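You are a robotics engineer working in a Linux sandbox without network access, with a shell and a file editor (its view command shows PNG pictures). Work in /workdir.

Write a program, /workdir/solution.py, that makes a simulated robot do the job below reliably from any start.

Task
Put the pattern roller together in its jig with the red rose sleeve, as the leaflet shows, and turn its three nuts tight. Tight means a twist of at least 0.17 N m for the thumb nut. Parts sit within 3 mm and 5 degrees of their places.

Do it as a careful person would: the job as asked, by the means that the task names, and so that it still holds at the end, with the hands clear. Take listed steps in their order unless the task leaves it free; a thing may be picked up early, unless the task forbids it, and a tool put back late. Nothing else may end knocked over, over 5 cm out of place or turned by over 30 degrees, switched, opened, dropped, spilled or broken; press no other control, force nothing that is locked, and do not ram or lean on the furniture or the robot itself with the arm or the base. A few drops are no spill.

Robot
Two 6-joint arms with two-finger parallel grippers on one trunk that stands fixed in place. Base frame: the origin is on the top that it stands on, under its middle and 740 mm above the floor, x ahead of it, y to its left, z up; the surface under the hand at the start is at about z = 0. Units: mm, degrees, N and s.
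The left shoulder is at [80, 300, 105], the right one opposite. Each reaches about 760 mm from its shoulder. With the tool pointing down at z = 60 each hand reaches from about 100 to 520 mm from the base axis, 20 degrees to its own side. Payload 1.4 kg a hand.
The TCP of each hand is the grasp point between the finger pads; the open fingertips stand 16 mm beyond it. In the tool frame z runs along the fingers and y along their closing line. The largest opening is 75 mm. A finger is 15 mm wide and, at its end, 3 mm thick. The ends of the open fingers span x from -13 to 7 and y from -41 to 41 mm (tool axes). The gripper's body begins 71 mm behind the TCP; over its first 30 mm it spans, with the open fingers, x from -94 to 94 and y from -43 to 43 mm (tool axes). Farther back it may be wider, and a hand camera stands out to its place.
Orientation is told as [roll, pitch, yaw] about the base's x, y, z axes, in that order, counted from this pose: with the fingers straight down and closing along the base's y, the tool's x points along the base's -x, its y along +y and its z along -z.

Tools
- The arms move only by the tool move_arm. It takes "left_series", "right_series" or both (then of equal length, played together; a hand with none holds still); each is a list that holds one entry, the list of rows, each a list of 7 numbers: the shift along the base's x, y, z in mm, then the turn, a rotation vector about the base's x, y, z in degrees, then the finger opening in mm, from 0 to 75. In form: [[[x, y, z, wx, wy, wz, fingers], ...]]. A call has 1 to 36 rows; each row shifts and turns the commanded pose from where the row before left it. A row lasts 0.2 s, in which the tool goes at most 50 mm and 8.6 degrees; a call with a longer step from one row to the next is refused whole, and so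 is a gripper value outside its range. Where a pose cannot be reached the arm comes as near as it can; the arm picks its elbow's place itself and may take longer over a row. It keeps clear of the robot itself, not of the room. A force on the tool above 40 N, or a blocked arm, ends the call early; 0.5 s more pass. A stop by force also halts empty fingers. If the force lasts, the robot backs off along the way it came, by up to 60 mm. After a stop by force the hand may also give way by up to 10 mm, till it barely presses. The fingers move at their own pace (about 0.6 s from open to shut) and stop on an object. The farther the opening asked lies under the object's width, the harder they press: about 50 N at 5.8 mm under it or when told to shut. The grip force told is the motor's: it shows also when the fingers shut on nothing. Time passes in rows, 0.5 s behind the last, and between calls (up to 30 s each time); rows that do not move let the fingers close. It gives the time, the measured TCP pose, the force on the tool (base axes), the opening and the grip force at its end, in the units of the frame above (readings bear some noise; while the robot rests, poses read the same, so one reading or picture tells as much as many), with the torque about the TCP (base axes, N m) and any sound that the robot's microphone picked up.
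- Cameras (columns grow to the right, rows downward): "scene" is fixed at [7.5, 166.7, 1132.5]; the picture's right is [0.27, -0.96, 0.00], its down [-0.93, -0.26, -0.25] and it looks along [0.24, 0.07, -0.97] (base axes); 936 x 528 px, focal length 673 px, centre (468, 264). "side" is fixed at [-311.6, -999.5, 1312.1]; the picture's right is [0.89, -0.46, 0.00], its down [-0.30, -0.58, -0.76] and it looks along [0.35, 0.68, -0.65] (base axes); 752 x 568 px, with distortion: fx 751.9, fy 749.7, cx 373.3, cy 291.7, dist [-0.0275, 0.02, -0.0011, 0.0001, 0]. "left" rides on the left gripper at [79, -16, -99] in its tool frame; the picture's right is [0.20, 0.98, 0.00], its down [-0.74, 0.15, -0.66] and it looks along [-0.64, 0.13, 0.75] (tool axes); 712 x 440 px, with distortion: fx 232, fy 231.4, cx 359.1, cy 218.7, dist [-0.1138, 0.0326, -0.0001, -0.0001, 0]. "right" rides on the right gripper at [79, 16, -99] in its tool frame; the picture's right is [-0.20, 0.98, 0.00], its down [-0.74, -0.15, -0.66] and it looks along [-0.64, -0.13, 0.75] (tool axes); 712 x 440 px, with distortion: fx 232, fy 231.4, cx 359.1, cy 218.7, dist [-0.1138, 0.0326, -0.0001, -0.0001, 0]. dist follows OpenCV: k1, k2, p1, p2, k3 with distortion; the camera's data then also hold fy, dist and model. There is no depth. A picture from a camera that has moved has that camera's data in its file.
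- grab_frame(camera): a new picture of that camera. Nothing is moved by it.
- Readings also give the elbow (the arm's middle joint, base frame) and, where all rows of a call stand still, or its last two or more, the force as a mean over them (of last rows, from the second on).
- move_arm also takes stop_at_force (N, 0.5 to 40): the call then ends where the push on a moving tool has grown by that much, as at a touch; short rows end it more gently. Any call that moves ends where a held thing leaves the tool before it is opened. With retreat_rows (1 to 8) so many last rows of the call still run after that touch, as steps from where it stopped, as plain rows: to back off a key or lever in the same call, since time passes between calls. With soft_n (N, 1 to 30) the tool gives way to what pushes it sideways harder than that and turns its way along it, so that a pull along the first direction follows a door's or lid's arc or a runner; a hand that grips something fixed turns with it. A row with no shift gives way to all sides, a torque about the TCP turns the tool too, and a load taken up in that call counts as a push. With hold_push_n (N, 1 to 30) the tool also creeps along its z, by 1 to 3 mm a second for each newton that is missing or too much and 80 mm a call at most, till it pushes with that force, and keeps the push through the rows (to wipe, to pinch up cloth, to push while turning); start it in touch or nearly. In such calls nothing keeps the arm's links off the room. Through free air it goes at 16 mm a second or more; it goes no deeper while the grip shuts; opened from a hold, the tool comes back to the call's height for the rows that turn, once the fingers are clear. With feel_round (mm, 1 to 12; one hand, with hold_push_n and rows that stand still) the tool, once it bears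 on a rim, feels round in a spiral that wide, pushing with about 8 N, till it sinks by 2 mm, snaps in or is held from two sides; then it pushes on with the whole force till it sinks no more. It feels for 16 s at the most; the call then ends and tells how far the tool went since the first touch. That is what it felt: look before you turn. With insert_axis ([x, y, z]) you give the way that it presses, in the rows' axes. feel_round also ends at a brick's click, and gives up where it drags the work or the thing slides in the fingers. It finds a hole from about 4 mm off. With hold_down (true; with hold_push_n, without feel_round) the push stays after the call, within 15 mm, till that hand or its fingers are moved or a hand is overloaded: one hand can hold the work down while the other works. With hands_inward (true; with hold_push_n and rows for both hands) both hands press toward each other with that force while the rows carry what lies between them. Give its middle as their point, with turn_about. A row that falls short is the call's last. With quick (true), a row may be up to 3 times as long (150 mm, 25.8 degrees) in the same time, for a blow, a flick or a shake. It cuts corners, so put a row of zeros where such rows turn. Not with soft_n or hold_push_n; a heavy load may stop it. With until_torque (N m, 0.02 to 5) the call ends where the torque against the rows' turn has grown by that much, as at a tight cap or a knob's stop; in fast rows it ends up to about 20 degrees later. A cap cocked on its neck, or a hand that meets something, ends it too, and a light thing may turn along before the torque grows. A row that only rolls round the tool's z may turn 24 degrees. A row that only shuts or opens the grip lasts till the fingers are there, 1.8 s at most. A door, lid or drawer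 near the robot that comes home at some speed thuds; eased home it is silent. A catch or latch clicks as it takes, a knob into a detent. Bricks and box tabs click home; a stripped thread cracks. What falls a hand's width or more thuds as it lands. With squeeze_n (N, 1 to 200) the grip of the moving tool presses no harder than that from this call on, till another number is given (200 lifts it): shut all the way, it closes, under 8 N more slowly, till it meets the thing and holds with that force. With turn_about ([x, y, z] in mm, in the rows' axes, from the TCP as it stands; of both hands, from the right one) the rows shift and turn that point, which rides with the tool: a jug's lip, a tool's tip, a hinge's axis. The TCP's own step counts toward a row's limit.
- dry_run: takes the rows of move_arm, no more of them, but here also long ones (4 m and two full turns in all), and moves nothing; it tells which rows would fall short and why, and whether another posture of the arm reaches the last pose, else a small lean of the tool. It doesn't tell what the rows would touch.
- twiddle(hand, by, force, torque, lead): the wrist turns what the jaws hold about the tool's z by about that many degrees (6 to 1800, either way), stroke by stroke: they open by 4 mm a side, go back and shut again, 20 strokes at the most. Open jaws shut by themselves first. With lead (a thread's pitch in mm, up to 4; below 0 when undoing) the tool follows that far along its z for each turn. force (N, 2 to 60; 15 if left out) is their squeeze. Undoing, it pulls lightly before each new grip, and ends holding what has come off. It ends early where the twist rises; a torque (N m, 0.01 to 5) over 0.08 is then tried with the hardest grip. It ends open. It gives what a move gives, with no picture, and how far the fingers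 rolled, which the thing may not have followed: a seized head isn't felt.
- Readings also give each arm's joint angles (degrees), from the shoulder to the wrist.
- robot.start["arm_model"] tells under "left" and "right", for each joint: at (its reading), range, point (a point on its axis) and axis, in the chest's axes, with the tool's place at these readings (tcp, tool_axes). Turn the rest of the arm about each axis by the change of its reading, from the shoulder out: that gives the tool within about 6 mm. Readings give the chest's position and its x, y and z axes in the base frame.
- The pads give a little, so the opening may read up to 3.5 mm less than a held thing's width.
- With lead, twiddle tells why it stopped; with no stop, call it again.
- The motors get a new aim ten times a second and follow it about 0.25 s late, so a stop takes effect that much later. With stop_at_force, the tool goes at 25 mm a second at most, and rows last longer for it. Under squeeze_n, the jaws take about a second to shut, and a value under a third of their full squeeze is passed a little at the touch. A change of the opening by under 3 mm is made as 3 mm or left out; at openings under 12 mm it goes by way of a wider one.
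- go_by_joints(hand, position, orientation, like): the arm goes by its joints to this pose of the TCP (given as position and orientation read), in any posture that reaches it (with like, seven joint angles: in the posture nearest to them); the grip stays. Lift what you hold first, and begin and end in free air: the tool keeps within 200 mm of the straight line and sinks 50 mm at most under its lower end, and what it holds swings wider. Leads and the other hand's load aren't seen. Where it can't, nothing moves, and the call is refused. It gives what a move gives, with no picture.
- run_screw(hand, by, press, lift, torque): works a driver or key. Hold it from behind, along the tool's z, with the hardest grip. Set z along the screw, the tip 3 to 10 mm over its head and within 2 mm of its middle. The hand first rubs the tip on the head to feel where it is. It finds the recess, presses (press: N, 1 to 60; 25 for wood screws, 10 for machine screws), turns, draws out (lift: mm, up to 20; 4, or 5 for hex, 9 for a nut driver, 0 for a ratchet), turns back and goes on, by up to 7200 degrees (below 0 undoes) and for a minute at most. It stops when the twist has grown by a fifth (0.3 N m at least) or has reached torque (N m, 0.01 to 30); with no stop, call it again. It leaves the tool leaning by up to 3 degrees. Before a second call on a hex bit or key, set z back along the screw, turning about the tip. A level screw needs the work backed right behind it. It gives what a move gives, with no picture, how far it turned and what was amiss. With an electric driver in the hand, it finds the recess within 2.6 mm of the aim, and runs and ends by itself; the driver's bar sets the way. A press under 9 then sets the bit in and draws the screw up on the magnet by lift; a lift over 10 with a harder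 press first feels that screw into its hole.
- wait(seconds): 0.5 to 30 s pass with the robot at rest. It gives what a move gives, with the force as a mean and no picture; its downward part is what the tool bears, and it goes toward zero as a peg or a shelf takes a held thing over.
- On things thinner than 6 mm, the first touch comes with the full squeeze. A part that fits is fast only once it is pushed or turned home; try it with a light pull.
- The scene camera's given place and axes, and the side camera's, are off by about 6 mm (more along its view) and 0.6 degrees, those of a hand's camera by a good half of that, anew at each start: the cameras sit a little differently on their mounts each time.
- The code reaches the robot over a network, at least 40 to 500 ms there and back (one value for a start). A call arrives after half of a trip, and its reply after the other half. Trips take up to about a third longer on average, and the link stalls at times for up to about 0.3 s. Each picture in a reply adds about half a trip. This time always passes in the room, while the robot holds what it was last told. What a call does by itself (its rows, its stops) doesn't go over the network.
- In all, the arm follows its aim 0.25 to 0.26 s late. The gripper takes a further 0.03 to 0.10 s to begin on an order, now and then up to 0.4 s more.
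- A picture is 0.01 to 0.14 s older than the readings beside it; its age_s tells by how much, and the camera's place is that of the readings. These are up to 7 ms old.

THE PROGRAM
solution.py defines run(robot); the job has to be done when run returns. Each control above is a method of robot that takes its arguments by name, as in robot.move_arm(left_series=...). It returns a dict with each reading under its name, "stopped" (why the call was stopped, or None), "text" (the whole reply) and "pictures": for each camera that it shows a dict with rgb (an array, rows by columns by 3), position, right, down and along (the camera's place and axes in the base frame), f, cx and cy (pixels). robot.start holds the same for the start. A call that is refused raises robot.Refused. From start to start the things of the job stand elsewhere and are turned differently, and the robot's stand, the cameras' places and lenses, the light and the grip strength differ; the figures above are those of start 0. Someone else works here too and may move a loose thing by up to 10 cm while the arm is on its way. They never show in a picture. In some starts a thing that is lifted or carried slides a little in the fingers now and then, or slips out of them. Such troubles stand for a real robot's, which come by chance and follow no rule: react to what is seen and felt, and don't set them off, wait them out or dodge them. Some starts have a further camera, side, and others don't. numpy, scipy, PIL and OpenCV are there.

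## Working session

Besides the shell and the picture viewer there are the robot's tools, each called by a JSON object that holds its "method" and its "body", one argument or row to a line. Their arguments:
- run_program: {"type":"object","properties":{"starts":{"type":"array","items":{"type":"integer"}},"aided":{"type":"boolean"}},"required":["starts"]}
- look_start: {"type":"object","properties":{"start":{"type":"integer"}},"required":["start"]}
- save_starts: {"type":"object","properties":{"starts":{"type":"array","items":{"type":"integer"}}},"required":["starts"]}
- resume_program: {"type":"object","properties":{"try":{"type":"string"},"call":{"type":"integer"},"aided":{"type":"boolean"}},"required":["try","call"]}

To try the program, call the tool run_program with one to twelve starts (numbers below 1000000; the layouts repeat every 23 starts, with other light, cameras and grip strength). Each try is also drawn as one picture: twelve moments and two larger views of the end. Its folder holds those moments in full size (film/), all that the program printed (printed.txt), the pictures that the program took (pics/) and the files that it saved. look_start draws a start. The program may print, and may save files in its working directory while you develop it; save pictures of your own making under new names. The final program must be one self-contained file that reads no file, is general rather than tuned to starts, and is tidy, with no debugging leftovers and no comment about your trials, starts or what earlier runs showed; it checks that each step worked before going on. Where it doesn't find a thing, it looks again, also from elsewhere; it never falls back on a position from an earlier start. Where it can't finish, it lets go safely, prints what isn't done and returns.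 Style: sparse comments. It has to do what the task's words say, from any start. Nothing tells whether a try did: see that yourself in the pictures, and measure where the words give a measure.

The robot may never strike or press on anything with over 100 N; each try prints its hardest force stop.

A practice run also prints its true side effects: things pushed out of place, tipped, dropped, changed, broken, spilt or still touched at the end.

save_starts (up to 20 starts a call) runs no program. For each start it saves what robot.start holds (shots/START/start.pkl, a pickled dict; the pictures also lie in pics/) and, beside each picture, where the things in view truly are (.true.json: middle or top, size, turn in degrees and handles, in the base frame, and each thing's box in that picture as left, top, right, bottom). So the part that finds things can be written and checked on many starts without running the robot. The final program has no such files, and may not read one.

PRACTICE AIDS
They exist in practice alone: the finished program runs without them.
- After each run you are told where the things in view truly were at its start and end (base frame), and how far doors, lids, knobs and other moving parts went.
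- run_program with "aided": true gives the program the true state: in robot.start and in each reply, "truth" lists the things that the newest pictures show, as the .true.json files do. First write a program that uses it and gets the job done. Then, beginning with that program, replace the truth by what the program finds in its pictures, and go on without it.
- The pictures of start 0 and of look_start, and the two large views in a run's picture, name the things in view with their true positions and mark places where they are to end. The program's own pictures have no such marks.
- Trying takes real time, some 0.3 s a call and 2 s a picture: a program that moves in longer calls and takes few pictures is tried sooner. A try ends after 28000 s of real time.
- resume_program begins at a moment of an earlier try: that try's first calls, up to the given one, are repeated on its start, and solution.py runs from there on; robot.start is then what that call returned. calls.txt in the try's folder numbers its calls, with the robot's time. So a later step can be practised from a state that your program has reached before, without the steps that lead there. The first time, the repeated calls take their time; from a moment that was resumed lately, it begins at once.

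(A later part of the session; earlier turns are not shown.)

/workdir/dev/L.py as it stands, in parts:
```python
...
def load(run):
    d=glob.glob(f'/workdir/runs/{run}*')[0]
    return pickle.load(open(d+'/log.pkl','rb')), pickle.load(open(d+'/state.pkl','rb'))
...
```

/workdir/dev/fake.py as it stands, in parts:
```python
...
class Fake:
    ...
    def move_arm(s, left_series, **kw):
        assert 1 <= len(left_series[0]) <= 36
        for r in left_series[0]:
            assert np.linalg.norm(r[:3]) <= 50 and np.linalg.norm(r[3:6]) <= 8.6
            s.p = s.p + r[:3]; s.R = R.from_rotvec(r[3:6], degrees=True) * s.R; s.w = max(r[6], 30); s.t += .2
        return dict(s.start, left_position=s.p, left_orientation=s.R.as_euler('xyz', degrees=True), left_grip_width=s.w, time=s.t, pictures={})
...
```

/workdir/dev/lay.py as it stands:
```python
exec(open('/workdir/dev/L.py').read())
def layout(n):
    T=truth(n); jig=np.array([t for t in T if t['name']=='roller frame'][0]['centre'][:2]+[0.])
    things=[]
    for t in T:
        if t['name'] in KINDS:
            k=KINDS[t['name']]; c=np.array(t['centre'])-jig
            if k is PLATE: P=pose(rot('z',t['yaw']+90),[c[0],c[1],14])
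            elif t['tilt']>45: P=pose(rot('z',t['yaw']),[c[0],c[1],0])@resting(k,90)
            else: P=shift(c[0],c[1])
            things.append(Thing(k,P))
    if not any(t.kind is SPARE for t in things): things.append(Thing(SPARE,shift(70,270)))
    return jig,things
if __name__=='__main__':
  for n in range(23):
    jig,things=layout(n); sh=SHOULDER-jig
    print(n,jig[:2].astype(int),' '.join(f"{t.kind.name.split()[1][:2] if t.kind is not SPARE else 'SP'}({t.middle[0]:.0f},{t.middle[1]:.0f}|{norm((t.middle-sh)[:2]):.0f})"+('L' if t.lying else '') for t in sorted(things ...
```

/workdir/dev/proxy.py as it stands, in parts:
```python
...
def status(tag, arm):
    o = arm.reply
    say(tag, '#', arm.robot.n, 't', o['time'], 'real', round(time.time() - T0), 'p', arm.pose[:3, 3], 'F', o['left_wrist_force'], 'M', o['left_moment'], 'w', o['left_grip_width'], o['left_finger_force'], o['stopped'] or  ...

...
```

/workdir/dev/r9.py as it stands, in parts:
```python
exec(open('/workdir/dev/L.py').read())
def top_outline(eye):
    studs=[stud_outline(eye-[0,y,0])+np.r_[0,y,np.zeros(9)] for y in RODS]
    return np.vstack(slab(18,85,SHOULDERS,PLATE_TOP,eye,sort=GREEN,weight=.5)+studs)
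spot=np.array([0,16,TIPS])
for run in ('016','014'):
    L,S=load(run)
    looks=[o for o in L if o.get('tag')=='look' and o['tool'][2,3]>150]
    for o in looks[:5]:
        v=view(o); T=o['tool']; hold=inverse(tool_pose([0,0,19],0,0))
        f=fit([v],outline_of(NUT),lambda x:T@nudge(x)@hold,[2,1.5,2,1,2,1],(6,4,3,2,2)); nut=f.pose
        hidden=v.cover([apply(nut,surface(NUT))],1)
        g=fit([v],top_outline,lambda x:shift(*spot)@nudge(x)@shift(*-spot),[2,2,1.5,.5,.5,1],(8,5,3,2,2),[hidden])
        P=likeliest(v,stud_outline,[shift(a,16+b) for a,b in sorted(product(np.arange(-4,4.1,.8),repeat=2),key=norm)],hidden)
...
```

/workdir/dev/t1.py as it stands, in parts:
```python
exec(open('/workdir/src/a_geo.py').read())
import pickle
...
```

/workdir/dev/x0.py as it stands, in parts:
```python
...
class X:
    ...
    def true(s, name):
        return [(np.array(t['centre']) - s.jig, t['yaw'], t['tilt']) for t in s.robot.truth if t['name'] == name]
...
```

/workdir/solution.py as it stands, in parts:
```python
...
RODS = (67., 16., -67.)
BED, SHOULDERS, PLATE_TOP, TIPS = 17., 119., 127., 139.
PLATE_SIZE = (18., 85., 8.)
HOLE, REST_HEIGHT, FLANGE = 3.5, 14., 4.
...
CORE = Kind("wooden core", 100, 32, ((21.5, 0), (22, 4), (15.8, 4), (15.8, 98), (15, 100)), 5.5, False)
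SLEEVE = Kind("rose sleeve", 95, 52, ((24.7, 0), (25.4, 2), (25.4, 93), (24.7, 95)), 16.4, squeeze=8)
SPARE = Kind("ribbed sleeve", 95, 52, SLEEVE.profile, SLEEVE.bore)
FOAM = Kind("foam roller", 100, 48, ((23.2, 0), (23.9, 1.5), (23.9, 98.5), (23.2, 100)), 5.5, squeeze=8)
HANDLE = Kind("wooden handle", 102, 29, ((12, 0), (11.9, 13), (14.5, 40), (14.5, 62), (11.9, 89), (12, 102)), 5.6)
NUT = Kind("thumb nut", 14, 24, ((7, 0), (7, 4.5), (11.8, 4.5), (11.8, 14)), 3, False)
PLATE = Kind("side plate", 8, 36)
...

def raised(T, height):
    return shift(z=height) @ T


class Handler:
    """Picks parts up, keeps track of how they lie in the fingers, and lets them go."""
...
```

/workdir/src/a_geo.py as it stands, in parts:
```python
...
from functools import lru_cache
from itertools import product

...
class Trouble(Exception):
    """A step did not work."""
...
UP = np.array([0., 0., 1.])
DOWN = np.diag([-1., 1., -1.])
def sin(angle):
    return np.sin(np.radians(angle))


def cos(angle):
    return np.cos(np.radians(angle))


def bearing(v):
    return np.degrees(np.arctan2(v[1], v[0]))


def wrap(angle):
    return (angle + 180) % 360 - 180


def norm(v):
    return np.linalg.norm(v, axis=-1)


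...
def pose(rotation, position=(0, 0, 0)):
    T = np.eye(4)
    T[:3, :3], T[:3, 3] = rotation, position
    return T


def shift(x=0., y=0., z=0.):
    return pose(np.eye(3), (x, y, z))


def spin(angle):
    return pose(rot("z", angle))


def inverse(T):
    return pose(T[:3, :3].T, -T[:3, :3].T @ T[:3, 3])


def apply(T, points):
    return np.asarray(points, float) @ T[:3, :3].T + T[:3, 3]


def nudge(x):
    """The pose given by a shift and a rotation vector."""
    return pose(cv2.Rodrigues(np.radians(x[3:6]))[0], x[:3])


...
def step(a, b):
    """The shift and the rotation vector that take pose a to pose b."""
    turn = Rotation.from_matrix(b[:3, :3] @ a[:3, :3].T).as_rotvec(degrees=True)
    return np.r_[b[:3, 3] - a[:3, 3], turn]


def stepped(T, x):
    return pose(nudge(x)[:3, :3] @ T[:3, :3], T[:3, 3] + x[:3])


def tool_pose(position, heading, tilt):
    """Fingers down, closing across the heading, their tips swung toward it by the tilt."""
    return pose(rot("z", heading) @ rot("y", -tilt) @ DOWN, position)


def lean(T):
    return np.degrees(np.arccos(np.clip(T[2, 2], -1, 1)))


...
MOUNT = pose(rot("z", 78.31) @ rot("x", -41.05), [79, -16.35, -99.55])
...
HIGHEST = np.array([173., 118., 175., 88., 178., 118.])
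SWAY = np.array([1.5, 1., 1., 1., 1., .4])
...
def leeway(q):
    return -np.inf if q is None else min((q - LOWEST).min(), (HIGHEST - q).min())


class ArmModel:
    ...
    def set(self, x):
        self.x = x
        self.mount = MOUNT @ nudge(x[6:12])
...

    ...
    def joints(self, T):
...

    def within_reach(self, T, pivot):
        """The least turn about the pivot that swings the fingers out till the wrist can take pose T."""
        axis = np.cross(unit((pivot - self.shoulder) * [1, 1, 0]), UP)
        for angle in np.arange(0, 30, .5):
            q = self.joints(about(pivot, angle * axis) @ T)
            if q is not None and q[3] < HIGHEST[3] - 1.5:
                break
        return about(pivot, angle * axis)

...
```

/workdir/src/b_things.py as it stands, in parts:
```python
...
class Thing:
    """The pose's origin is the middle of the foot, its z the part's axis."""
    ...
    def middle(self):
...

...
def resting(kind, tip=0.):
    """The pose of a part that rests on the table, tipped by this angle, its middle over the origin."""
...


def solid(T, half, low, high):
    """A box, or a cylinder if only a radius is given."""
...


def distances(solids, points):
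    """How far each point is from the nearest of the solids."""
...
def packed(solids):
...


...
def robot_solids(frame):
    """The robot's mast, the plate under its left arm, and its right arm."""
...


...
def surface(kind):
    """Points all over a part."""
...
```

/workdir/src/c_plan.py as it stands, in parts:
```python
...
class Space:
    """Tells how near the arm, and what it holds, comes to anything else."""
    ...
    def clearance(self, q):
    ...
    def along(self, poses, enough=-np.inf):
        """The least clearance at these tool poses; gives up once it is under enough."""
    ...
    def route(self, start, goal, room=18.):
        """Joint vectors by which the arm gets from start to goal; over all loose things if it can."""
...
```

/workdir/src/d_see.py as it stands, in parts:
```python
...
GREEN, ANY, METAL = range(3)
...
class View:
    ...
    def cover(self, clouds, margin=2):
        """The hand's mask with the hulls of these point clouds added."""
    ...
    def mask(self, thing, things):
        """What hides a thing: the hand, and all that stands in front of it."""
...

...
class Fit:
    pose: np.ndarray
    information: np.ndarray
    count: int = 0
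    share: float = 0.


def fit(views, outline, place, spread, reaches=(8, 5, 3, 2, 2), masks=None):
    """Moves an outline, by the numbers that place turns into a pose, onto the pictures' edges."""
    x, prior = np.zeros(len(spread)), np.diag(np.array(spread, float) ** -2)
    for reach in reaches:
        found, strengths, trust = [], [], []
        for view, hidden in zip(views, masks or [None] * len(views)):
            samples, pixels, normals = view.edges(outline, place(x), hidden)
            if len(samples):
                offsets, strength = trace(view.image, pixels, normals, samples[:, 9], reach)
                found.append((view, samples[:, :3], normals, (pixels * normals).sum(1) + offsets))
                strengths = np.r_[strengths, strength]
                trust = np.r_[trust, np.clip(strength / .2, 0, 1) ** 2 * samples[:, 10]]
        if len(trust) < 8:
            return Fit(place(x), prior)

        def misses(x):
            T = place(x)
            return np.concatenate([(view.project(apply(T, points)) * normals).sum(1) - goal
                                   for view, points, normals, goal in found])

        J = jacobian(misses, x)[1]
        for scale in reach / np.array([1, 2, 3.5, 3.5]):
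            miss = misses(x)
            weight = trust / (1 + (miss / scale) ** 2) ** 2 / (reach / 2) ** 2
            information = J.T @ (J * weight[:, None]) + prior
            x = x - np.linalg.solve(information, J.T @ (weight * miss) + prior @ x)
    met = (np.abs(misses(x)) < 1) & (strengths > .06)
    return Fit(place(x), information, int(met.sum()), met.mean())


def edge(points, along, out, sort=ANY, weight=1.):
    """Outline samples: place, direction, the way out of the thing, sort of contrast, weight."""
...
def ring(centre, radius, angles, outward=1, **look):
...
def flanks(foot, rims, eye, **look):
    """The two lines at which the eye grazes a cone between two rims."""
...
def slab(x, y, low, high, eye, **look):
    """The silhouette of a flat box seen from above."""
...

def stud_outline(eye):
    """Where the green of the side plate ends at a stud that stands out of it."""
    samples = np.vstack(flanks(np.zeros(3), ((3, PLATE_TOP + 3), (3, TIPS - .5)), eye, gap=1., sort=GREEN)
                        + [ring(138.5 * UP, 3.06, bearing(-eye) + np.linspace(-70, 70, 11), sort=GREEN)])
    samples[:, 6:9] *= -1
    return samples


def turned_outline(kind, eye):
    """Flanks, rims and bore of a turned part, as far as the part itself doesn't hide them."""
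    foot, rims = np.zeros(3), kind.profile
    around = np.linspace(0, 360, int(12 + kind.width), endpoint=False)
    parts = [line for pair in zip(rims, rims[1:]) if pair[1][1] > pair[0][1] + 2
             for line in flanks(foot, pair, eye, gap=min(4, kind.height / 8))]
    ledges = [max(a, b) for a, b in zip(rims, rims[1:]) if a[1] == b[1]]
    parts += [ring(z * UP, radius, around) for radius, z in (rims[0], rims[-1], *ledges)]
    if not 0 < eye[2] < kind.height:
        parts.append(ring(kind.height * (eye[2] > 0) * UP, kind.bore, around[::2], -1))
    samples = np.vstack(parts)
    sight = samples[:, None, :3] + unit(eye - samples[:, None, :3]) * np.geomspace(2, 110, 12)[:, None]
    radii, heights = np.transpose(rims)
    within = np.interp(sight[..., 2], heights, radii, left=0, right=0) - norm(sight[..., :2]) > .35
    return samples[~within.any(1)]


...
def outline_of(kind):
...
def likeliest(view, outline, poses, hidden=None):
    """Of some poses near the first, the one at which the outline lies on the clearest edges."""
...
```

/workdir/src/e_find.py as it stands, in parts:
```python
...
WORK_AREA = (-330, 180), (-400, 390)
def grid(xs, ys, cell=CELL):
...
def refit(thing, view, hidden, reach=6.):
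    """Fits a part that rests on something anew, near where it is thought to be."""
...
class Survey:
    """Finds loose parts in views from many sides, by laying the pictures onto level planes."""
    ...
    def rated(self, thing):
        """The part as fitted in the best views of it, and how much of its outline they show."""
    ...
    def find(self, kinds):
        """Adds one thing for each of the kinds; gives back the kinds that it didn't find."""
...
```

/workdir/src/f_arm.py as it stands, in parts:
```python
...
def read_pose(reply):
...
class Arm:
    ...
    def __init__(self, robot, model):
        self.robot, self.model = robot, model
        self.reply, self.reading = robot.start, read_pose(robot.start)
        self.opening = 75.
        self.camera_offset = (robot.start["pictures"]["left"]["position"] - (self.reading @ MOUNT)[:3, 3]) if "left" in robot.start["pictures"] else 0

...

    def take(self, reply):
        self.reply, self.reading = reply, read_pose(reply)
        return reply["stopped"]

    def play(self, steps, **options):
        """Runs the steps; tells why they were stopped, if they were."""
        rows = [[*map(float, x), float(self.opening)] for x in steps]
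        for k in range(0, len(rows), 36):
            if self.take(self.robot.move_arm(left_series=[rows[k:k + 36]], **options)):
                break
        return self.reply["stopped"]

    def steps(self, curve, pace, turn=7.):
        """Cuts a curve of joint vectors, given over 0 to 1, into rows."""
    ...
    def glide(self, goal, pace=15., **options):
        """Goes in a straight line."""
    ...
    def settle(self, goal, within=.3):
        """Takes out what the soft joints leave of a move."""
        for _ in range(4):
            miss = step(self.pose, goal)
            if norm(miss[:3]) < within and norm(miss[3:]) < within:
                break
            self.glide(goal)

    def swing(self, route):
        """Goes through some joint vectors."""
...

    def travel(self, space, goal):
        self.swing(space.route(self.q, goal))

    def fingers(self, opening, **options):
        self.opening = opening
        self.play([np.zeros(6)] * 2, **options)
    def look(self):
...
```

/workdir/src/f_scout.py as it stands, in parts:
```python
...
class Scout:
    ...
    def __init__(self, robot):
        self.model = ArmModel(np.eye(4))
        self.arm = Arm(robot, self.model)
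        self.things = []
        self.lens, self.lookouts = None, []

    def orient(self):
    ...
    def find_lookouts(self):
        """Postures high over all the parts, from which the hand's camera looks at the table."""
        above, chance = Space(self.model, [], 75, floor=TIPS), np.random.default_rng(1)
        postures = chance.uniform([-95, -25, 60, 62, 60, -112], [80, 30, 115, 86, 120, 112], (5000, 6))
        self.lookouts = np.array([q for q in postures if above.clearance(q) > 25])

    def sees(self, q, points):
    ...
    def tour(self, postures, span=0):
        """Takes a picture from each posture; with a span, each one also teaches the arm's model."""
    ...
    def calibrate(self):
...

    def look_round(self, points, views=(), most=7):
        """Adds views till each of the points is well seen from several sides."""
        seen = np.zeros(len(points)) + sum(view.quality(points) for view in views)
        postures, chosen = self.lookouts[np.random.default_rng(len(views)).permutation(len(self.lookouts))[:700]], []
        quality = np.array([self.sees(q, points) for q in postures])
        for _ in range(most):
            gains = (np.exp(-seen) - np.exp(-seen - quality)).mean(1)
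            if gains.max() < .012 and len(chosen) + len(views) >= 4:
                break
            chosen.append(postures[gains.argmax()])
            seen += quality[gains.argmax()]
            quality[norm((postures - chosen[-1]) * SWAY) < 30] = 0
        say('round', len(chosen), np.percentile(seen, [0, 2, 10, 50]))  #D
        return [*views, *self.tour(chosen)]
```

```bash
cd /workdir; cp -r src dev/src_ctx3; python3 - <<'E'
import re
def sub(f,a,b):
    s=open(f).read(); assert s.count(a)==1,(f,a,s.count(a)); open(f,'w').write(s.replace(a,b))
# d_see
s=open('src/d_see.py').read()
i=s.index('def stud_outline'); j=s.index('def turned_outline')
s=s[:i]+'''def top_outline(eye):
    """The side plate on the frame, and where its green ends at the studs."""
    studs = []
    for foot in np.outer(RODS, [0, 1, 0]):
        studs += flanks(foot, ((3, PLATE_TOP + 3), (3, TIPS - .5)), eye, gap=1., sort=GREEN)
        studs.append(ring(foot + 138.5 * UP, 3.06, bearing(foot - eye) + np.linspace(-70, 70, 11), sort=GREEN))
    studs = np.vstack(studs)
    studs[:, 6:9] *= -1
    return np.vstack(slab(*PLATE_SIZE[:2], SHOULDERS, PLATE_TOP, eye, sort=GREEN, weight=.5) + [studs])


'''+s[j:]
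open('src/d_see.py','w').write(s)
sub('src/d_see.py','''    pose: np.ndarray
    information: np.ndarray
    count: int = 0
    share: float = 0.
''','''    """Of the total of samples in sight, count lie on an edge."""
    pose: np.ndarray
    information: np.ndarray
    count: int = 0
    total: int = 0

    @property
    def share(self):
        return self.count / max(self.total, 1)
''')
sub('src/d_see.py','int(met.sum()), met.mean())','int(met.sum()), len(met))')
sub('src/a_geo.py','''def lean(T):''','''def raised(T, height):
    return shift(z=height) @ T


def lean(T):''')
sub('src/a_geo.py','''        """The least turn about the pivot that swings the fingers out till the wrist can take pose T."""''','''        """The least turn about the pivot that swings the fingers out till the wrist can take pose T."""''')
# arm
sub('src/f_arm.py','''(robot.start["pictures"]["left"]["position"] - (self.reading @ MOUNT)[:3, 3]) if "left" in robot.start["pictures"] else 0''','''robot.start["pictures"]["left"]["position"] - (self.reading @ MOUNT)[:3, 3]''')
sub('src/f_arm.py','''    def take(self, reply):
        self.reply, self.reading = reply, read_pose(reply)
        return reply["stopped"]

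''','')
sub('src/f_arm.py','''            if self.take(self.robot.move_arm(left_series=[rows[k:k + 36]], **options)):
                break
''','''            try:
                self.reply = self.robot.move_arm(left_series=[rows[k:k + 36]], **options)
            except self.robot.Refused as refusal:
                raise Trouble(f"a move was refused: {refusal}") from None
            self.reading = read_pose(self.reply)
            if self.reply["stopped"]:
                status('    stop', self)  #D
                break
''')
sub('src/f_arm.py','''            if norm(miss[:3]) < within and norm(miss[3:]) < within:
                break
            self.glide(goal)
''','''            if max(norm(miss[:3]), norm(miss[3:])) < within or self.glide(goal):
                break

    def probe(self, goal, pace, force):
        """Goes down till something is in the way; tells by how much it stopped short."""
        short = np.inf
        for _ in range(4):
            if not self.glide(goal, pace, stop_at_force=force):
                return 0.
            before, short = short, self.pose[2, 3] - goal[2, 3]
            if short < 2 or short > before - 1:
                break
        return short

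    def lift(self, height):
        T = raised(self.pose, height)
        self.glide(self.model.within_reach(T, T[:3, 3]) @ T, 8)
''')
sub('src/f_arm.py','''    def travel(self, space, goal):
        self.swing(space.route(self.q, goal))
''','''    def travel(self, space, goal):
        if leeway(goal) < 0:
            raise Trouble("a pose is out of the arm's reach")
        self.swing(space.route(self.q, goal))
''')
# scout
sub('src/f_scout.py','''        self.things = []
        self.lens, self.lookouts = None, []
''','''        self.things, self.clutter = [], []
        self.lens, self.lookouts = None, []
        self.chance = np.random.default_rng(1)
''')
sub('src/f_scout.py','''        above, chance = Space(self.model, [], 75, floor=TIPS), np.random.default_rng(1)
        postures = chance.uniform(''','''        above = Space(self.model, [], 75, floor=TIPS)
        postures = self.chance.uniform(''')
s=open('src/f_scout.py').read()
i=s.index('    def look_round')
s=s[:i]+'''    def look_round(self, views):
        """Adds views till all of the work area is well seen from several sides."""
        points = grid(*WORK_AREA, 35).reshape(-1, 3)
        points = points[distances(packed(robot_solids(self.model.frame)), points) > 30]
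        seen = np.zeros(len(points)) + sum(view.quality(points) for view in views)
        postures, chosen = self.chance.permutation(self.lookouts)[:700], []
        quality = np.array([self.sees(q, points) for q in postures])
        for _ in range(8):
            gains = (np.exp(-seen) - np.exp(-seen - quality)).mean(1)
            if gains.max() < .012 and len(chosen) >= 4:
                break
            chosen.append(postures[gains.argmax()])
            seen += quality[gains.argmax()]
            quality[norm((postures - chosen[-1]) * SWAY) < 30] = 0
        return [*views, *self.tour(chosen)]

    def survey(self, views=(), hoped=None):
        """Finds all loose parts anew. A part that is hoped to be on the frame is looked for there first."""
        for _ in range(2):
            views = self.look_round(views)
            survey, kinds = Survey(views, [thing for thing in self.things if thing.mounted]), list(KIT)
            if hoped and survey.rated(hoped)[1] > .55:
                survey.things.append(hoped)
            for thing in survey.things:
                kinds.remove(thing.kind)
            if set(survey.find(kinds)) <= {SPARE}:
                break
        self.things = survey.things
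        say('survey', len(views), *(f'{t.kind.name.split()[1][:2]}{t.middle.round()}/{lean(t.pose):.0f}' for t in self.things))  #D
        for thing in self.things:
            if thing.kind is PLATE and abs(thing.pose[2, 3] - REST_HEIGHT) < 6:
                self.clutter = [solid(thing.pose @ shift(y=y), (30, 6), -REST_HEIGHT, 0) for y in (45, -45)]
'''
open('src/f_scout.py','w').write(s)
E
cat > src/g_hand.py <<'E'


# ---------------------------------------------------------------- taking and setting parts

@dataclass
class Grip:
    """The tool's pose on a part. Some grips serve only to park it, tipped by an angle, for a better one."""
    pose: np.ndarray
    cost: float = 0.
    park: float = None


def grips(kind):
    """The arm lifts a tall part over the rods only with the fingers tilted outward."""
    def at(z, tilt, back=0):
        return tool_pose([0, 0, z], 0, tilt) @ shift(z=-back)

    if kind is PLATE:
        return [Grip(shift(y=y) @ spin(side) @ at(z, tilt), (tilt + z) / 4) for y in (-15, -20, -25)
                for z, tilt in ((6, 0), (10, 0), (8, 8), (18, 0), (18, 8)) for side in (90, -90)]
    if kind is NUT:
        return ([Grip(at(19, tilt), tilt / 3) for tilt in (0, 6, 12)]
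                + [Grip(at(10.5, tilt, 10), 9 + abs(tilt) / 15, 0) for tilt in (-45, -30, -15, 25, 35, 45)]
                + [Grip(at(6.5, tilt, 14), 12, 90) for tilt in (135, -135)])
    heights = [kind.height - depth for depth in ((38, 22) if kind is HANDLE else (14, 6))]
    return ([Grip(at(z, tilt), (tilt - 20) / 8 + k) for k, z in enumerate(heights) for tilt in (20, 26, 32, 38)]
            + [Grip(at(heights[0], tilt), 10, 0) for tilt in (8, -5, -20, 46, 54)]
            + [Grip(at(z, tilt, 6), 11 + z / 50, 0) for z in (58, 76) for tilt in (60, 50, -60)])


def turns(kind, pitch):
    """The turns that leave a part as it is."""
    flips = [np.eye(4)] + kind.reversible * [pose(DOWN, kind.height * UP)]
    return [flip @ spin(angle) for flip in flips for angle in range(0, 1 if kind is PLATE else 360, pitch)]


def descents(poses, rise):
    """Tool poses from the work upward, for those poses at which the fingers point down and close level."""
    return [[raised(T, z) for z in np.linspace(0, rise(T), 4)] for T in poses if abs(T[2, 1]) < .12 and T[2, 2] < -.4]


def ways_to_take(thing, grip):
    top = thing.points[:, 2].max()
    return descents([thing.pose @ turn @ grip for turn in turns(thing.kind, 10)], lambda T: top - T[2, 3] + 42)


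def ways_to_seat(kind, grip, seat, over):
    return descents([seat @ turn @ grip for turn in turns(kind, 5)], lambda T: TIPS + over - seat[2, 3])


class Handler(Scout):
    """Picks parts up, keeps track of how they lie in the fingers, and lets them go."""

    def __init__(self, robot):
        super().__init__(robot)
        self.held, self.hold = None, None
        self.way_out, self.tried = None, []

    def space(self, opening=None, without=None):
        """With no opening given: for the hand as it is, with its load."""
        solids = self.clutter + [s for thing in self.things if thing not in (self.held, without) for s in thing.solids()]
        if self.held and not opening:
            return Space(self.model, solids, self.arm.width, apply(self.hold, surface(self.held.kind)))
        return Space(self.model, solids, opening or self.arm.width)

    def go(self, T):
        self.arm.travel(self.space(), self.model.joints(T))
        self.arm.settle(T, .8)
        if norm(step(self.arm.pose, T)) > 6:
            raise Trouble("the arm stopped short")

    def best(self, space, paths, enough, least=2.):
        """The path that is roomiest, least twisted and hasn't failed before, with its cost."""
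        def awkward(T):
            q = self.model.joints(T)
            if leeway(q) < 1:
                return np.inf
            return abs(q[5]) / 80 + abs(q[4] - 90) / 40 + 3 * sum(norm(step(T, old)) < 12 for old in self.tried)

        choice = np.inf, None
        for cost, path in sorted(((awkward(path[0]), path) for path in paths), key=lambda pair: pair[0]):
            if cost >= choice[0]:
                break
            needed = max(least, enough + cost - choice[0])
            room = space.along(path, needed)
            if room > needed:
                choice = cost + max(enough - room, 0), path
        return choice

    def ways_to_park(self, thing, grip, tip):
        spots = grid((-220, 130), (-300, 330), 25).reshape(-1, 3)
        spots = spots[np.abs(norm((spots - self.model.shoulder)[:, :2]) - 320) < 85]
        spots = spots[np.argsort(-distances(self.space(75, thing).solids, spots + 10 * UP))[[0, 2, 5, 10, 20]]]
        top = apply(resting(thing.kind, tip), surface(thing.kind))[:, 2].max()
        return descents([shift(*spot) @ spin(yaw) @ resting(thing.kind, tip) @ spin(turn) @ grip for spot in spots
                         for yaw in range(0, 360, 20) for turn in (0, 180)[:1 + (tip > 0)]], lambda T: top - T[2, 3] + 30)

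    def plan(self, thing, seat):
        """The best grip, opening and way down that serve both to take the part and to put it away."""
        kind, least, choice = thing.kind, np.inf, None
        putting = self.space(kind.width + 7, thing)
        for grip in sorted(grips(kind), key=lambda grip: grip.cost):
            if grip.cost > least - 1:
                break
            for spare in (16, 9):
                cost, path = self.best(self.space(kind.width + spare), ways_to_take(thing, grip.pose), spare / 2 - .5)
                cost += grip.cost + (16 - spare) / 2
                if cost < least:
                    cost += self.best(putting, ways_to_seat(kind, grip.pose, seat, 10) if grip.park is None
                                      else self.ways_to_park(thing, grip.pose, grip.park), 6)[0]
                if cost < least:
                    least, choice = cost, (grip, kind.width + spare, path)
        return least, choice

    def check(self, thing, view):
        """Is the part where it was, and are its tall neighbours? Tells where it is to the millimetre."""
        found = refit(thing, view, view.mask(thing, self.things))
        say('  check', found.count, found.total, round(found.share, 2), step(thing.pose, found.pose), self.true(thing))  #D
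        if found.share < .6 - .05 * len(self.tried) or found.count < 16:
            raise Trouble(f"the {thing.kind.name} is not where it was")
        for other in self.things:
            if other is not thing and not other.mounted and other.middle[2] > 40 and len(self.tried) < 2 \
                    and norm(other.middle - thing.middle) < 180:
                seen = refit(other, view, view.mask(other, self.things))
                say('    next', other.kind.name, seen.count, seen.total)  #D
                if seen.total > 60 and seen.share < .3:
                    raise Trouble(f"the {other.kind.name} is not where it was")
        return found.pose

    def take(self, thing, grip, opening, path):
        arm, rise = self.arm, path[-1][2, 3] - path[0][2, 3]
        say('take', thing.kind.name, thing.pose[:3, 3], 'grip', grip.pose[:3, 3], round(180 - lean(grip.pose)), grip.park, opening, self.model.joints(path[0]), '#', arm.robot.n, 't', arm.reply['time'])  #D
        self.tried.append(path[0])
        thing.pose = path[0] @ inverse(grip.pose)
        arm.fingers(opening)
        self.go(path[-1])
        thing.pose = self.check(thing, arm.look())
        goal = thing.pose @ grip.pose
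        self.way_out = raised(goal, rise)
        arm.settle(self.way_out, .8)
        if arm.probe(goal, 8, 12) > 3:
            raise Trouble(f"the hand met something by the {thing.kind.name}")
        arm.settle(goal, .5)
        arm.fingers(0, squeeze_n=thing.kind.squeeze)
        self.held, self.hold = thing, inverse(arm.pose) @ thing.pose
        self.weigh_up()
        self.back_out()
        self.weigh_up()

    def back_out(self):
        way_out, self.way_out = self.way_out, None
        if way_out is not None:
            self.arm.glide(way_out, 8)

    def gripping(self, kind):
        return -8 < self.arm.width - kind.width < 3

    def weigh_up(self):
        """Measures how the part lies in the fingers, where it may have slid or swivelled; gives the view."""
        held, view, tool = self.held, self.arm.look(), self.arm.pose
        if not self.gripping(held.kind):
            raise Trouble(f"the {held.kind.name} is not in the fingers")
        held.pose = tool @ self.hold
        outline, hidden = outline_of(held.kind), view.mask(held, self.things)
        slips = sorted(product(range(-10, 11, 2), [0], range(-10, 21, 2), [0], range(-20, 21, 4), [0.]), key=norm)
        slipped = likeliest(view, outline, [tool @ nudge(np.array(x)) @ self.hold for x in slips], hidden)
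        fits = [fit([view], outline, lambda x: tool @ nudge(x) @ inverse(tool) @ T, [2, 1.5, 2, 1, 2, 1],
                    (6, 4, 3, 2, 2), [hidden]) for T in (held.pose, slipped)]
        found = fits[fits[1].share > fits[0].share + .08]
        say('  hold', found.count, np.array([f.share for f in fits]) * 100 // 1, step(self.hold, inverse(tool) @ found.pose), 'mid', apply(found.pose, [0, 0, held.kind.height / 2]), round(lean(found.pose), 1), 'w', self.arm.width, self.true(held))  #D
        if found.share > .45 and found.count > 12:
            held.pose, self.hold = found.pose, inverse(tool) @ found.pose
        return view

    def let_go(self):
        arm, thing = self.arm, self.held
        arm.fingers(min(thing.kind.width + 7, 75))
        self.held, self.way_out = None, None
        arm.lift(thing.points[:, 2].max() - arm.pose[2, 3] + 36)

    def park(self, tip=0):
        """Sets the part down on a free spot."""
        arm, thing = self.arm, self.held
        path = self.best(self.space(thing.kind.width + 7), self.ways_to_park(thing, inverse(self.hold), tip), 10, .5)[1]
        if path is None:
            raise Trouble(f"no room to put the {thing.kind.name} down")
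        place = path[0] @ self.hold
        say(' park', place[:3, 3], tip, self.model.joints(path[0]))  #D
        self.go(raised(path[0], 24))
        self.weigh_up()
        self.way_out = raised(place, 24) @ inverse(self.hold)
        arm.settle(self.way_out, .5)
        arm.probe(raised(self.way_out, -26), 3, 5)
        thing.pose = stepped(place, np.r_[((arm.pose @ self.hold) - place)[:2, 3], 0, 0, 0, 0])
        self.let_go()

    def fetch(self, kind, seat):
        """Takes a part of this kind in a grip that can seat it, parking it on the way if need be."""
        things = [thing for thing in self.things if thing.kind is kind and not thing.mounted]
        if not things:
            raise Trouble(f"can't find the {kind.name}")
        for _ in range(4):
            (_, choice), thing = min(((self.plan(thing, seat), thing) for thing in things), key=lambda pair: pair[0][0])
            if choice is None:
                break
            self.take(thing, *choice)
            if choice[0].park is None:
                return
            self.park(choice[0].park)
            things, self.tried = [thing], []
        raise Trouble(f"no way to grip the {kind.name}")
E
cat > src/h_job.py <<'E'


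# ---------------------------------------------------------------- the assembly

NUT_PERCH, NUT_GRIP = 132.5, 148.
TIGHT = .23

# In the leaflet's order: each part, its seat, and the heights at which its bore has taken rod or core.
STEPS = ([(CORE, shift(0, RODS[0], BED), (123, 110)), (SLEEVE, shift(0, RODS[0], BED + FLANGE), (121, 108)),
          (FOAM, shift(0, RODS[1], BED), (123, 110)), (HANDLE, shift(0, RODS[2], BED), (123, 110)),
          (PLATE, shift(z=SHOULDERS), (131,))]
         + [(NUT, shift(0, y, NUT_PERCH), ()) for y in RODS])


class Job(Handler):

    def __init__(self, robot):
        super().__init__(robot)
        self.heading = 0.
        self.undone = [f"{kind.name} on the frame" for kind, _, _ in STEPS] + ["thumb nut tight"] * len(RODS)

    def sight(self, view, seat):
        """Where the view shows a seat to be; the frame has play, and the arm's model its errors."""
        spot = np.r_[seat[:2, 3], TIPS]
        if any(thing.mounted and thing.kind is PLATE for thing in self.things):
            outline, spread = top_outline, [2, 2, 1.5, .5, .5, 1]
            hidden = view.cover([thing.points for thing in self.things if thing.middle[2] > PLATE_TOP])
        else:
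            outline, spread = jig_outline, [1.5, 1.5, .8, .25, .25, .5]
            hidden = view.cover([thing.points for thing in self.things])
        found = fit([view], outline, lambda x: shift(*spot) @ nudge(x) @ shift(*-spot), spread,
                    (7, 5, 3, 2, 2), [hidden])
        say('  frame', found.count, round(found.share, 2), step(shift(*spot), found.pose @ shift(*spot)))  #D
        if found.share < .5:
            return seat
        return shift(*apply(found.pose, spot) - spot) @ seat @ spin(bearing(found.pose[:, 0]))

    def aim(self, seat, height):
        """The tool's pose that holds the part upright over its seat, with its foot at this height."""
        foot = shift(seat[0, 3], seat[1, 3], height)
        turn = bearing(seat[:, 0]) if self.held.kind is PLATE else self.heading - bearing(inverse(self.hold)[:, 1])
        return foot @ spin(turn) @ inverse(self.hold)

    def line_up(self, seat):
        """Brings the part just over the rod's tip; tells where the seat is seen."""
        kind = self.held.kind
        path = self.best(self.space(kind.width + 7), ways_to_seat(kind, inverse(self.hold), seat, 5), 6, 1)[1]
        if path is None:
            raise Trouble(f"the {kind.name} can't be seated as it is held")
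        self.heading = bearing(path[0][:, 1])
        say(' present', self.model.joints(path[-1]), round(self.space(kind.width + 7).along(path), 1), '#', self.arm.robot.n)  #D
        over = self.aim(seat, TIPS + 20)
        self.go(self.model.within_reach(over, (over @ self.hold)[:3, 3]) @ over)
        for _ in range(4):
            seen = self.sight(self.weigh_up(), seat)
            self.way_out = self.aim(seen, TIPS + 4)
            miss = step(self.arm.pose, self.way_out)
            self.arm.settle(self.way_out)
            if norm(miss[:3]) < 1.5 and norm(miss[3:]) < 1:
                break
        return seen

    def thread(self, seat, heights):
        """Lowers the part over its rod, feeling for the bore where it catches."""
        arm, held = self.arm, self.held
        for height in (*heights, seat[2, 3] - .5):
            for attempt in range(4):
                if attempt > 1:
                    arm.play([np.zeros(6)] * 3, hold_push_n=8, feel_round=1 + attempt, insert_axis=[0, 0, -1])
                    status('  feel', arm)  #D
                elif held.pose[2, 3] > height:
                    arm.probe(self.aim(seat, height), 3, 7)
                self.weigh_up()
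                if held.pose[2, 3] < height + 3.5:
                    break
            else:
                raise Trouble(f"the {held.kind.name} doesn't go down")
            if held.pose[2, 3] < SHOULDERS - 4:
                seat = shift(*held.pose[:2, 3], seat[2, 3])

    def perch(self, seat):
        """Lowers the nut onto its stud, trying round about till it drops over the tip."""
        offsets = [(0, 0)] + [(r * cos(a), r * sin(a)) for r in (1.4, 2.6) for a in range(0, 360, 60)]
        for x, y in offsets:
            self.arm.settle(self.aim(shift(x, y) @ seat, TIPS + 2.5))
            self.arm.probe(self.aim(shift(x, y) @ seat, seat[2, 3] - 2), 2, 5)
            say('  perch', (self.arm.pose @ self.hold)[:3, 3])  #D
            if (self.arm.pose @ self.hold)[2, 3] < seat[2, 3] + 3.5:
                self.weigh_up()
                if self.held.pose[2, 3] < seat[2, 3] + 3.5:
                    return
        raise Trouble("the thumb nut doesn't find its stud")

    def mount(self, part, heights):
        """The part tells which kind is to go where."""
        if part in self.things:
            return
        if not self.held:
            self.fetch(part.kind, part.pose)
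        seen, held = self.line_up(part.pose), self.held
        if part.kind is NUT:
            self.perch(seen)
        else:
            self.thread(seen, heights)
        self.let_go()
        view, held.pose = self.arm.look(), part.pose
        found = refit(held, view, view.mask(held, self.things), 3)
        say(' placed', found.count, found.total, round(found.share, 2), step(part.pose, found.pose), self.true(held), '#', self.arm.robot.n, 't', self.arm.reply['time'])  #D
        if found.share < .45 or norm(step(part.pose, found.pose)[:3]) > 5:
            raise Trouble(f"the {part.kind.name} is not seen in its place")
        self.things[self.things.index(held)] = part

    def tighten(self, nut):
        arm, model = self.arm, self.model
        seat = shift(*nut.pose[:2, 3], PLATE_TOP)
        arm.fingers(44)
        over = tool_pose(apply(seat, [0, 0, 55]), bearing(seat[:3, 3] - model.shoulder), 0)
        self.go(model.within_reach(over, over[:3, 3]) @ over)
        winder = Winder(arm, self.space(44, nut), self.sight(arm.look(), seat))
        self.way_out = arm.pose
        winder.run_down()
        self.back_out()
        view, nut.pose = arm.look(), seat
        outline, hidden, seen = outline_of(NUT), view.mask(nut, self.things), self.sight(view, seat)
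        T = likeliest(view, outline, [raised(seen, z) for z in np.arange(0, 8, .5)], hidden)
        say(' tight', T[2, 3] - seen[2, 3], self.true(nut), '#', arm.robot.n, 't', arm.reply['time'])  #D
        if T[2, 3] > seen[2, 3] + 2.5:
            raise Trouble("the thumb nut binds above the plate")

    def retire(self):
        """Takes the empty hand up and away."""
        nearest = self.lookouts[norm((self.lookouts - self.arm.q) * SWAY).argmin()]
        self.arm.travel(self.space(), nearest)

    def recover(self, part, setbacks):
        """Gets clear of what went wrong, and finds out how things stand."""
        if self.held and self.gripping(self.held.kind):
            self.back_out()
            self.weigh_up()
            if setbacks % 2 and not self.held.lying and lean(self.held.pose) < 45:
                return
            self.park()
        else:
            self.arm.fingers(min(max(self.arm.width + 8, self.arm.opening), 75))
            self.held = None
            self.back_out()
        self.retire()
        self.arm.fingers(75)
        self.survey(hoped=None if part in self.things else part)

    def persist(self, action, part, *details):
        self.tried = []
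        for setbacks in range(7):
            try:
                if setbacks:
                    self.recover(part, setbacks)
                action(part, *details)
                return
            except Trouble as trouble:
                last = trouble
                say('TROUBLE', trouble, '#', self.arm.robot.n, 't', self.arm.reply['time'], self.true(part))  #D
        raise last

    def assemble(self):
        self.orient()
        self.survey(self.calibrate())
        for kind, seat, heights in STEPS:
            self.persist(self.mount, Thing(kind, seat, True), heights)
            self.undone.pop(0)
            self.mark()  #D
        for nut in [thing for thing in self.things if thing.kind is NUT]:
            self.persist(self.tighten, nut)
            self.undone.pop(0)
            self.mark()  #D

    def finish(self):
        """Puts down what the hand still holds, and takes the hand away."""
        if self.held and self.gripping(self.held.kind):
            self.back_out()
            self.park()
        self.held = None
        self.arm.fingers(min(max(self.arm.width + 8, self.arm.opening), 75))
        self.back_out()
        if len(self.lookouts):
            self.retire()


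def run(robot):
    job = Job(robot)
    for stage in (job.assemble, job.finish):
        try:
            stage()
        except Trouble as trouble:
            print(f"Stopped: {trouble}.")
    print("Not done: " + ", ".join(job.undone) + "." if job.undone else "The roller is together and its nuts are tight.")
E
cat > src/g_wind.py <<'E'


# ---------------------------------------------------------------- turning a nut

class Winder:
    """Turns a nut about its stud, stroke by stroke. Headings count from straight out from the shoulder."""

    def __init__(self, arm, space, seat):
        self.arm, self.model = arm, arm.model
        self.centre = np.r_[seat[:2, 3], seat[2, 3] + NUT_GRIP - PLATE_TOP]
        self.out, self.swing = bearing(self.centre - self.model.shoulder), np.eye(4)
        self.swing = max((self.model.within_reach(self.tool(heading, 2), self.centre - 10 * UP)
                          for heading in range(-110, 111, 55)), key=lean)
        self.first, self.last = (max(takewhile(lambda h: self.free(space, h), range(0, 130 * way, 2 * way)),
                                     key=abs, default=0) for way in (1, -1))
        say(' wind', self.first, self.last, round(lean(self.swing), 1))  #D
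        if self.first - self.last < 90:
            raise Trouble("no room to turn the thumb nut")

    def tool(self, heading, rise=0.):
        return self.swing @ tool_pose(self.centre + rise * UP, self.out + heading, 0)

    def free(self, space, heading):
        q = self.model.joints(self.tool(heading))
        return space.clearance(q) > 1 and abs(q[5]) < HIGHEST[5] - 4

    def turn(self, goal, lead=0., rate=8.3, **options):
        """Turns the hand to this heading, sinking by the lead with each full turn."""
        start = wrap(bearing(self.arm.pose[:, 1]) - 90 - self.out)
        off = step(self.tool(start), self.arm.pose)

        def curve(k):
            turned = k * (goal - start)
            return self.model.joints(stepped(self.tool(start + turned, lead * turned / 360), (1 - k) * off))

        return self.arm.play(self.arm.steps(curve, 20, rate), **options)

    def grip(self, heading, squeeze):
        self.arm.settle(self.tool(heading), .6)
        self.arm.fingers(0, squeeze_n=squeeze)
        if abs(self.arm.width - NUT.width + 1) > 3.5:
            raise Trouble("the thumb nut is not in the fingers")

    def twist(self, heading):
        self.turn(heading)
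        return self.arm.reply["left_moment"][2]

    def pull_up(self):
        """Tightens by small steps with a hard grip. Tells whether the twist rose enough over the joints' drag."""
        start = (self.first + self.last) / 2 + 20
        self.turn(start + 12, rate=16, quick=True)
        self.arm.settle(self.tool(start + 12), .6)
        drags = [self.twist(start + k) for k in (9, 6, 3, 0)]
        self.arm.fingers(0, squeeze_n=200)
        twists = []
        for heading in start - 2.5 * np.arange(1, 13):
            twists.append(self.twist(heading) - np.mean(drags[1:]))
            if len(twists) > 2 and np.mean(twists[-3:]) > TIGHT:
                break
        say('  pull', (np.array(drags) * 100).round(), (np.array(twists) * 100).round(), self.arm.reply['left_finger_force'], self.true())  #D
        held = abs(self.arm.width - NUT.width + 1) < 3.5
        self.arm.fingers(44)
        return held and np.mean(twists[-3:]) > TIGHT - .02

    def run_down(self):
        """The light grip slips before it can harm the thread."""
        if self.arm.probe(self.tool(0), 6, 12) > 3:
            raise Trouble("the hand met something by the thumb nut")
        turned, needed = 0, 360 * (NUT_PERCH - PLATE_TOP) / PITCH
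        for _ in range(int(2 * needed / (self.first - self.last))):
            self.turn(self.first, rate=16, quick=True)
            self.grip(self.first, 18)
            stopped = self.turn(self.last, PITCH, until_torque=.12)
            turned += self.first - wrap(bearing(self.arm.pose[:, 1]) - 90 - self.out)
            say('  stroke', round(turned), bool(stopped), self.arm.reply['left_moment'][2], self.arm.reply['left_wrist_force'], self.arm.reply['left_finger_force'], self.true())  #D
            self.arm.fingers(44)
            if (stopped or turned > needed) and self.pull_up():
                return
        raise Trouble("the thumb nut doesn't get tight")
E
sed -i 's/from itertools import product/from itertools import product, takewhile/' src/a_geo.py
python3 - <<'E'
s=open('/workdir/src/h_job.py').read().replace("NUT_PERCH, NUT_GRIP = 132.5, 148.\nTIGHT = .23\n\n","");open('/workdir/src/h_job.py','w').write(s)
s=open('/workdir/src/g_wind.py').read().replace("turning a nut\n\n","turning a nut\n\nNUT_PERCH, NUT_GRIP = 132.5, 148.\nTIGHT = .23\n\n\n");open('/workdir/src/g_wind.py','w').write(s)
E
cat > dev/p2.py <<'E'
exec(open('/workdir/dev/lay.py').read().split("if __name__")[0])
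for _f in sorted(glob.glob('/workdir/src/[g-h]_*.py')): exec(compile(open(_f).read(), _f, 'exec'))
import time
from fake import Fake
say=lambda *a:0
def job(n):
    jig,things=layout(n); j=Job(Fake(n)); j.model.given_frame=shift(*-jig); j.model.set(j.model.x); j.things=things
    p=[t for t in things if t.kind is PLATE][0]; j.clutter=[solid(p.pose @ shift(y=y), (30, 6), -REST_HEIGHT, 0) for y in (45, -45)]
    return j
def tiltof(g,kind): return round(bearing([-g.pose[2,2], g.pose[0,2] if kind is not PLATE else abs(g.pose[1,2])]))
def chainplan(j,kind,seat,things):
    out=[]
    for _ in range(3):
        (c,ch),t=min(((j.plan(t,seat),t) for t in things),key=lambda p:p[0][0])
        if ch is None: out.append('!!!'); break
        g,w,path=ch; r=j.space(w).along(path); out.append(f"t{tiltof(g,kind)}h{g.pose[2,3]:.0f}"+('n' if w-kind.width<16 else '')+f":{r:.0f}")
        if g.park is None:
            c,p=j.best(j.space(kind.width+7,t),ways_to_seat(kind,g.pose,seat,10),6); out[-1]+=f"/{j.space(kind.width+7,t).along(p):.0f}"; break
        c,p=j.best(j.space(kind.width+7,t),j.ways_to_park(t,g.pose,g.park),10,.5); t.pose=p[0]@inverse(g.pose); things=[t]; out[-1]+=f"P{t.middle[:2].round().astype(int)}"
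    return t,' '.join(out)
if __name__=='__main__':
  for n in (map(int,sys.argv[1:]) if len(sys.argv)>1 else range(23)):
    j=job(n); out=[]; t0=time.time()
    for kind,seat,_ in STEPS:
        t,o=chainplan(j,kind,seat,[t for t in j.things if t.kind is kind and not t.mounted]); out.append(o)
        t.pose,t.mounted=seat,True
    for t in j.things:
        if t.kind is NUT:
            w=Winder(j.arm,j.space(44,t),shift(*t.pose[:2,3],PLATE_TOP)); out.append(f'{w.first-w.last}~{lean(w.swing):.0f}')
    print(n,' | '.join(out),round(time.time()-t0),flush=True)
E
export OMP_NUM_THREADS=1 OPENBLAS_NUM_THREADS=1; (timeout 280 python3 dev/p2.py 0 1 2 3 4 5 6 7 8 9 10 11 > /tmp/a 2>&1 & timeout 280 python3 dev/p2.py 12 13 14 15 16 17 18 19 20 21 22 > /tmp/b 2>&1; wait); cat /tmp/a /tmp/b
```

```text
0 t20h86:8/7 | t20h81:8/9 | t32h86:8/7 | t20h64:8/13 | t0h6:7/8 | t0h19:8/8 | t0h19:8/9 | t0h19:8/9 | 240~0 | 244~0 | 244~0 1
1 t20h86:8/7 | t20h81:8/9 | t32h86:8/7 | t20h64:8/13 | t0h6:8/7 | t0h19:8/8 | t0h19:8/9 | t0h19:6/9 | 244~0 | 244~0 | 240~0 1
2 t20h86:8/7 | t20h81:8/9 | t26h86:8/6 | t-60h79:7P[-220  175] t20h64:8/13 | t0h6:8/7 | t0h19:8/8 | t0h19:8/8 | !!! | 244~0 | 240~0 | 240~0 2
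3 t20h86:7/7 | t20h81:8/9 | t26h86:8/6 | t20h64:8/13 | t0h6:8/7 | t0h19:8/8 | t0h19:8/8 | t-15h20:8P[-220  175] t0h19:8/9 | 244~0 | 240~0 | 240~0 1
4 t20h86:8/7 | t20h81:8/9 | t26h86:8/6 | t20h64:8/13 | t0h6:8/7 | t0h19:8/8 | t0h19:8/8 | t0h19:8/9 | 244~0 | 240~0 | 240~0 1
5 t20h86:8/7 | t46h81:8P[-120  175] t20h81:8/9 | t26h86:8/6 | t20h64:8/13 | t0h6:8/7 | t0h19:8/8 | t0h19:8/8 | t0h19:8/9 | 240~0 | 244~0 | 240~0 1
6 t20h86:8/11 | t20h81:8/7 | t26h86:8/7 | t20h64:8/13 | t0h6:7/8 | t0h19:8/9 | t0h19:8/8 | t0h19:8/8 | 240~0 | 244~0 | 244~0 1
7 t20h86:8/13 | t20h81:8/13 | t20h86:8/6 | t20h64:8/13 | t0h6:8/7 | t0h19:8/8 | t0h19:8/8 | !!! | 244~0 | 240~0 | 248~0 1
8 t20h86:8/7 | t20h81:8/9 | t32h86:8/7 | t20h64:8/13 | t0h6:8/7 | t0h19:8/8 | t0h19:8/9 | t35h19:5P[-95 250] t0h19:8/9 | 244~0 | 244~0 | 240~0 2
9 t20h86:8/11 | t20h81:8/7 | t26h86:8/7 | t20h64:8/13 | t0h6:7/8 | t0h19:8/9 | t0h19:8/8 | t0h19:8/8 | 244~0 | 240~0 | 244~0 1
10 t20h86:8/11 | t20h81:8/7 | t26h86:8/7 | t20h64:8/13 | t0h6:7/8 | t0h19:8/9 | t0h19:8/8 | t35h19:5P[-70 275] t0h19:8/8 | 244~0 | 240~0 | 244~0 2
11 t20h86:8/11 | t20h81:8/7 | t26h86:8/7 | t20h64:8/13 | t0h6:7/8 | t0h19:8/9 | t0h19:8/8 | t0h19:8/8 | 244~0 | 244~0 | 240~0 1
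12 t20h86:8/7 | t20h81:7/9 | t26h86:8/6 | t20h64:8/13 | t0h6:8/7 | t0h19:8/8 | t0h19:8/8 | t0h19:4/9 | 240~0 | 240~0 | 244~0 1
13 t20h86:8/11 | t20h81:8/7 | t26h86:8/7 | t20h64:8/13 | t0h6:7/8 | t0h19:8/9 | t0h19:8/8 | t0h19n:2/8 | 244~0 | 244~0 | 240~0 1
14 t20h86:8/7 | t26h81:8/7 | t26h86:8/6 | t20h64:8/13 | t0h6:8/7 | t0h19:8/8 | t0h19:8/8 | !!! | 244~0 | 240~0 | 240~0 2
15 t20h86:8/7 | t32h81:8/7 | t32h86:8/7 | t20h64:8/13 | t0h6:8/7 | t0h19:8/8 | t0h19:8/9 | !!! | 244~0 | 240~0 | 244~0 2
16 t20h86:8/10 | t20h81:8/12 | t26h86:8/6 | t20h64:8/13 | t0h6:8/7 | t0h19:8/8 | t0h19:8/8 | !!! | 240~0 | 240~1 | 244~0 1
17 t20h86:8/7 | t20h81:8/9 | t26h86:8/6 | t20h64:8/13 | t0h6:8/7 | t0h19:8/8 | t0h19:8/8 | !!! | 240~0 | 240~0 | 244~0 1
18 t20h86:8/7 | t20h81:8/9 | t26h86:8/6 | t20h64:8/13 | t0h6:8/7 | t0h19:8/8 | t0h19:8/8 | t0h19:8/9 | 240~0 | 240~0 | 244~0 1
19 t20h86:8/7 | t20h81:8/9 | t26h86:8/6 | t20h64:8/13 | t0h6:8/7 | t0h19:8/8 | t0h19:8/8 | t0h19:5/9 | 244~0 | 240~0 | 240~0 1
20 t20h86:8/11 | t20h81:8/7 | t26h86:8/7 | t20h64:8/13 | t0h6:7/8 | t0h19:8/9 | t0h19:8/8 | t35h19:5P[-70 275] t0h19:8/8 | 240~0 | 244~0 | 244~0 2
21 t20h86:8/11 | t20h81:7/7 | t26h86:8/7 | t20h64:8/13 | t0h6:7/8 | t0h19:8/9 | t0h19:8/8 | t0h19:8/8 | 244~0 | 244~0 | 240~0 1
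22 t20h86:8/7 | t20h81:8/9 | t26h86:8/6 | t20h64:8/13 | t0h6:8/7 | t0h19:8/8 | t35h19:4P[-220  175] t0h19:8/8 | !!! | 240~0 | 240~0 | 244~0 2
```

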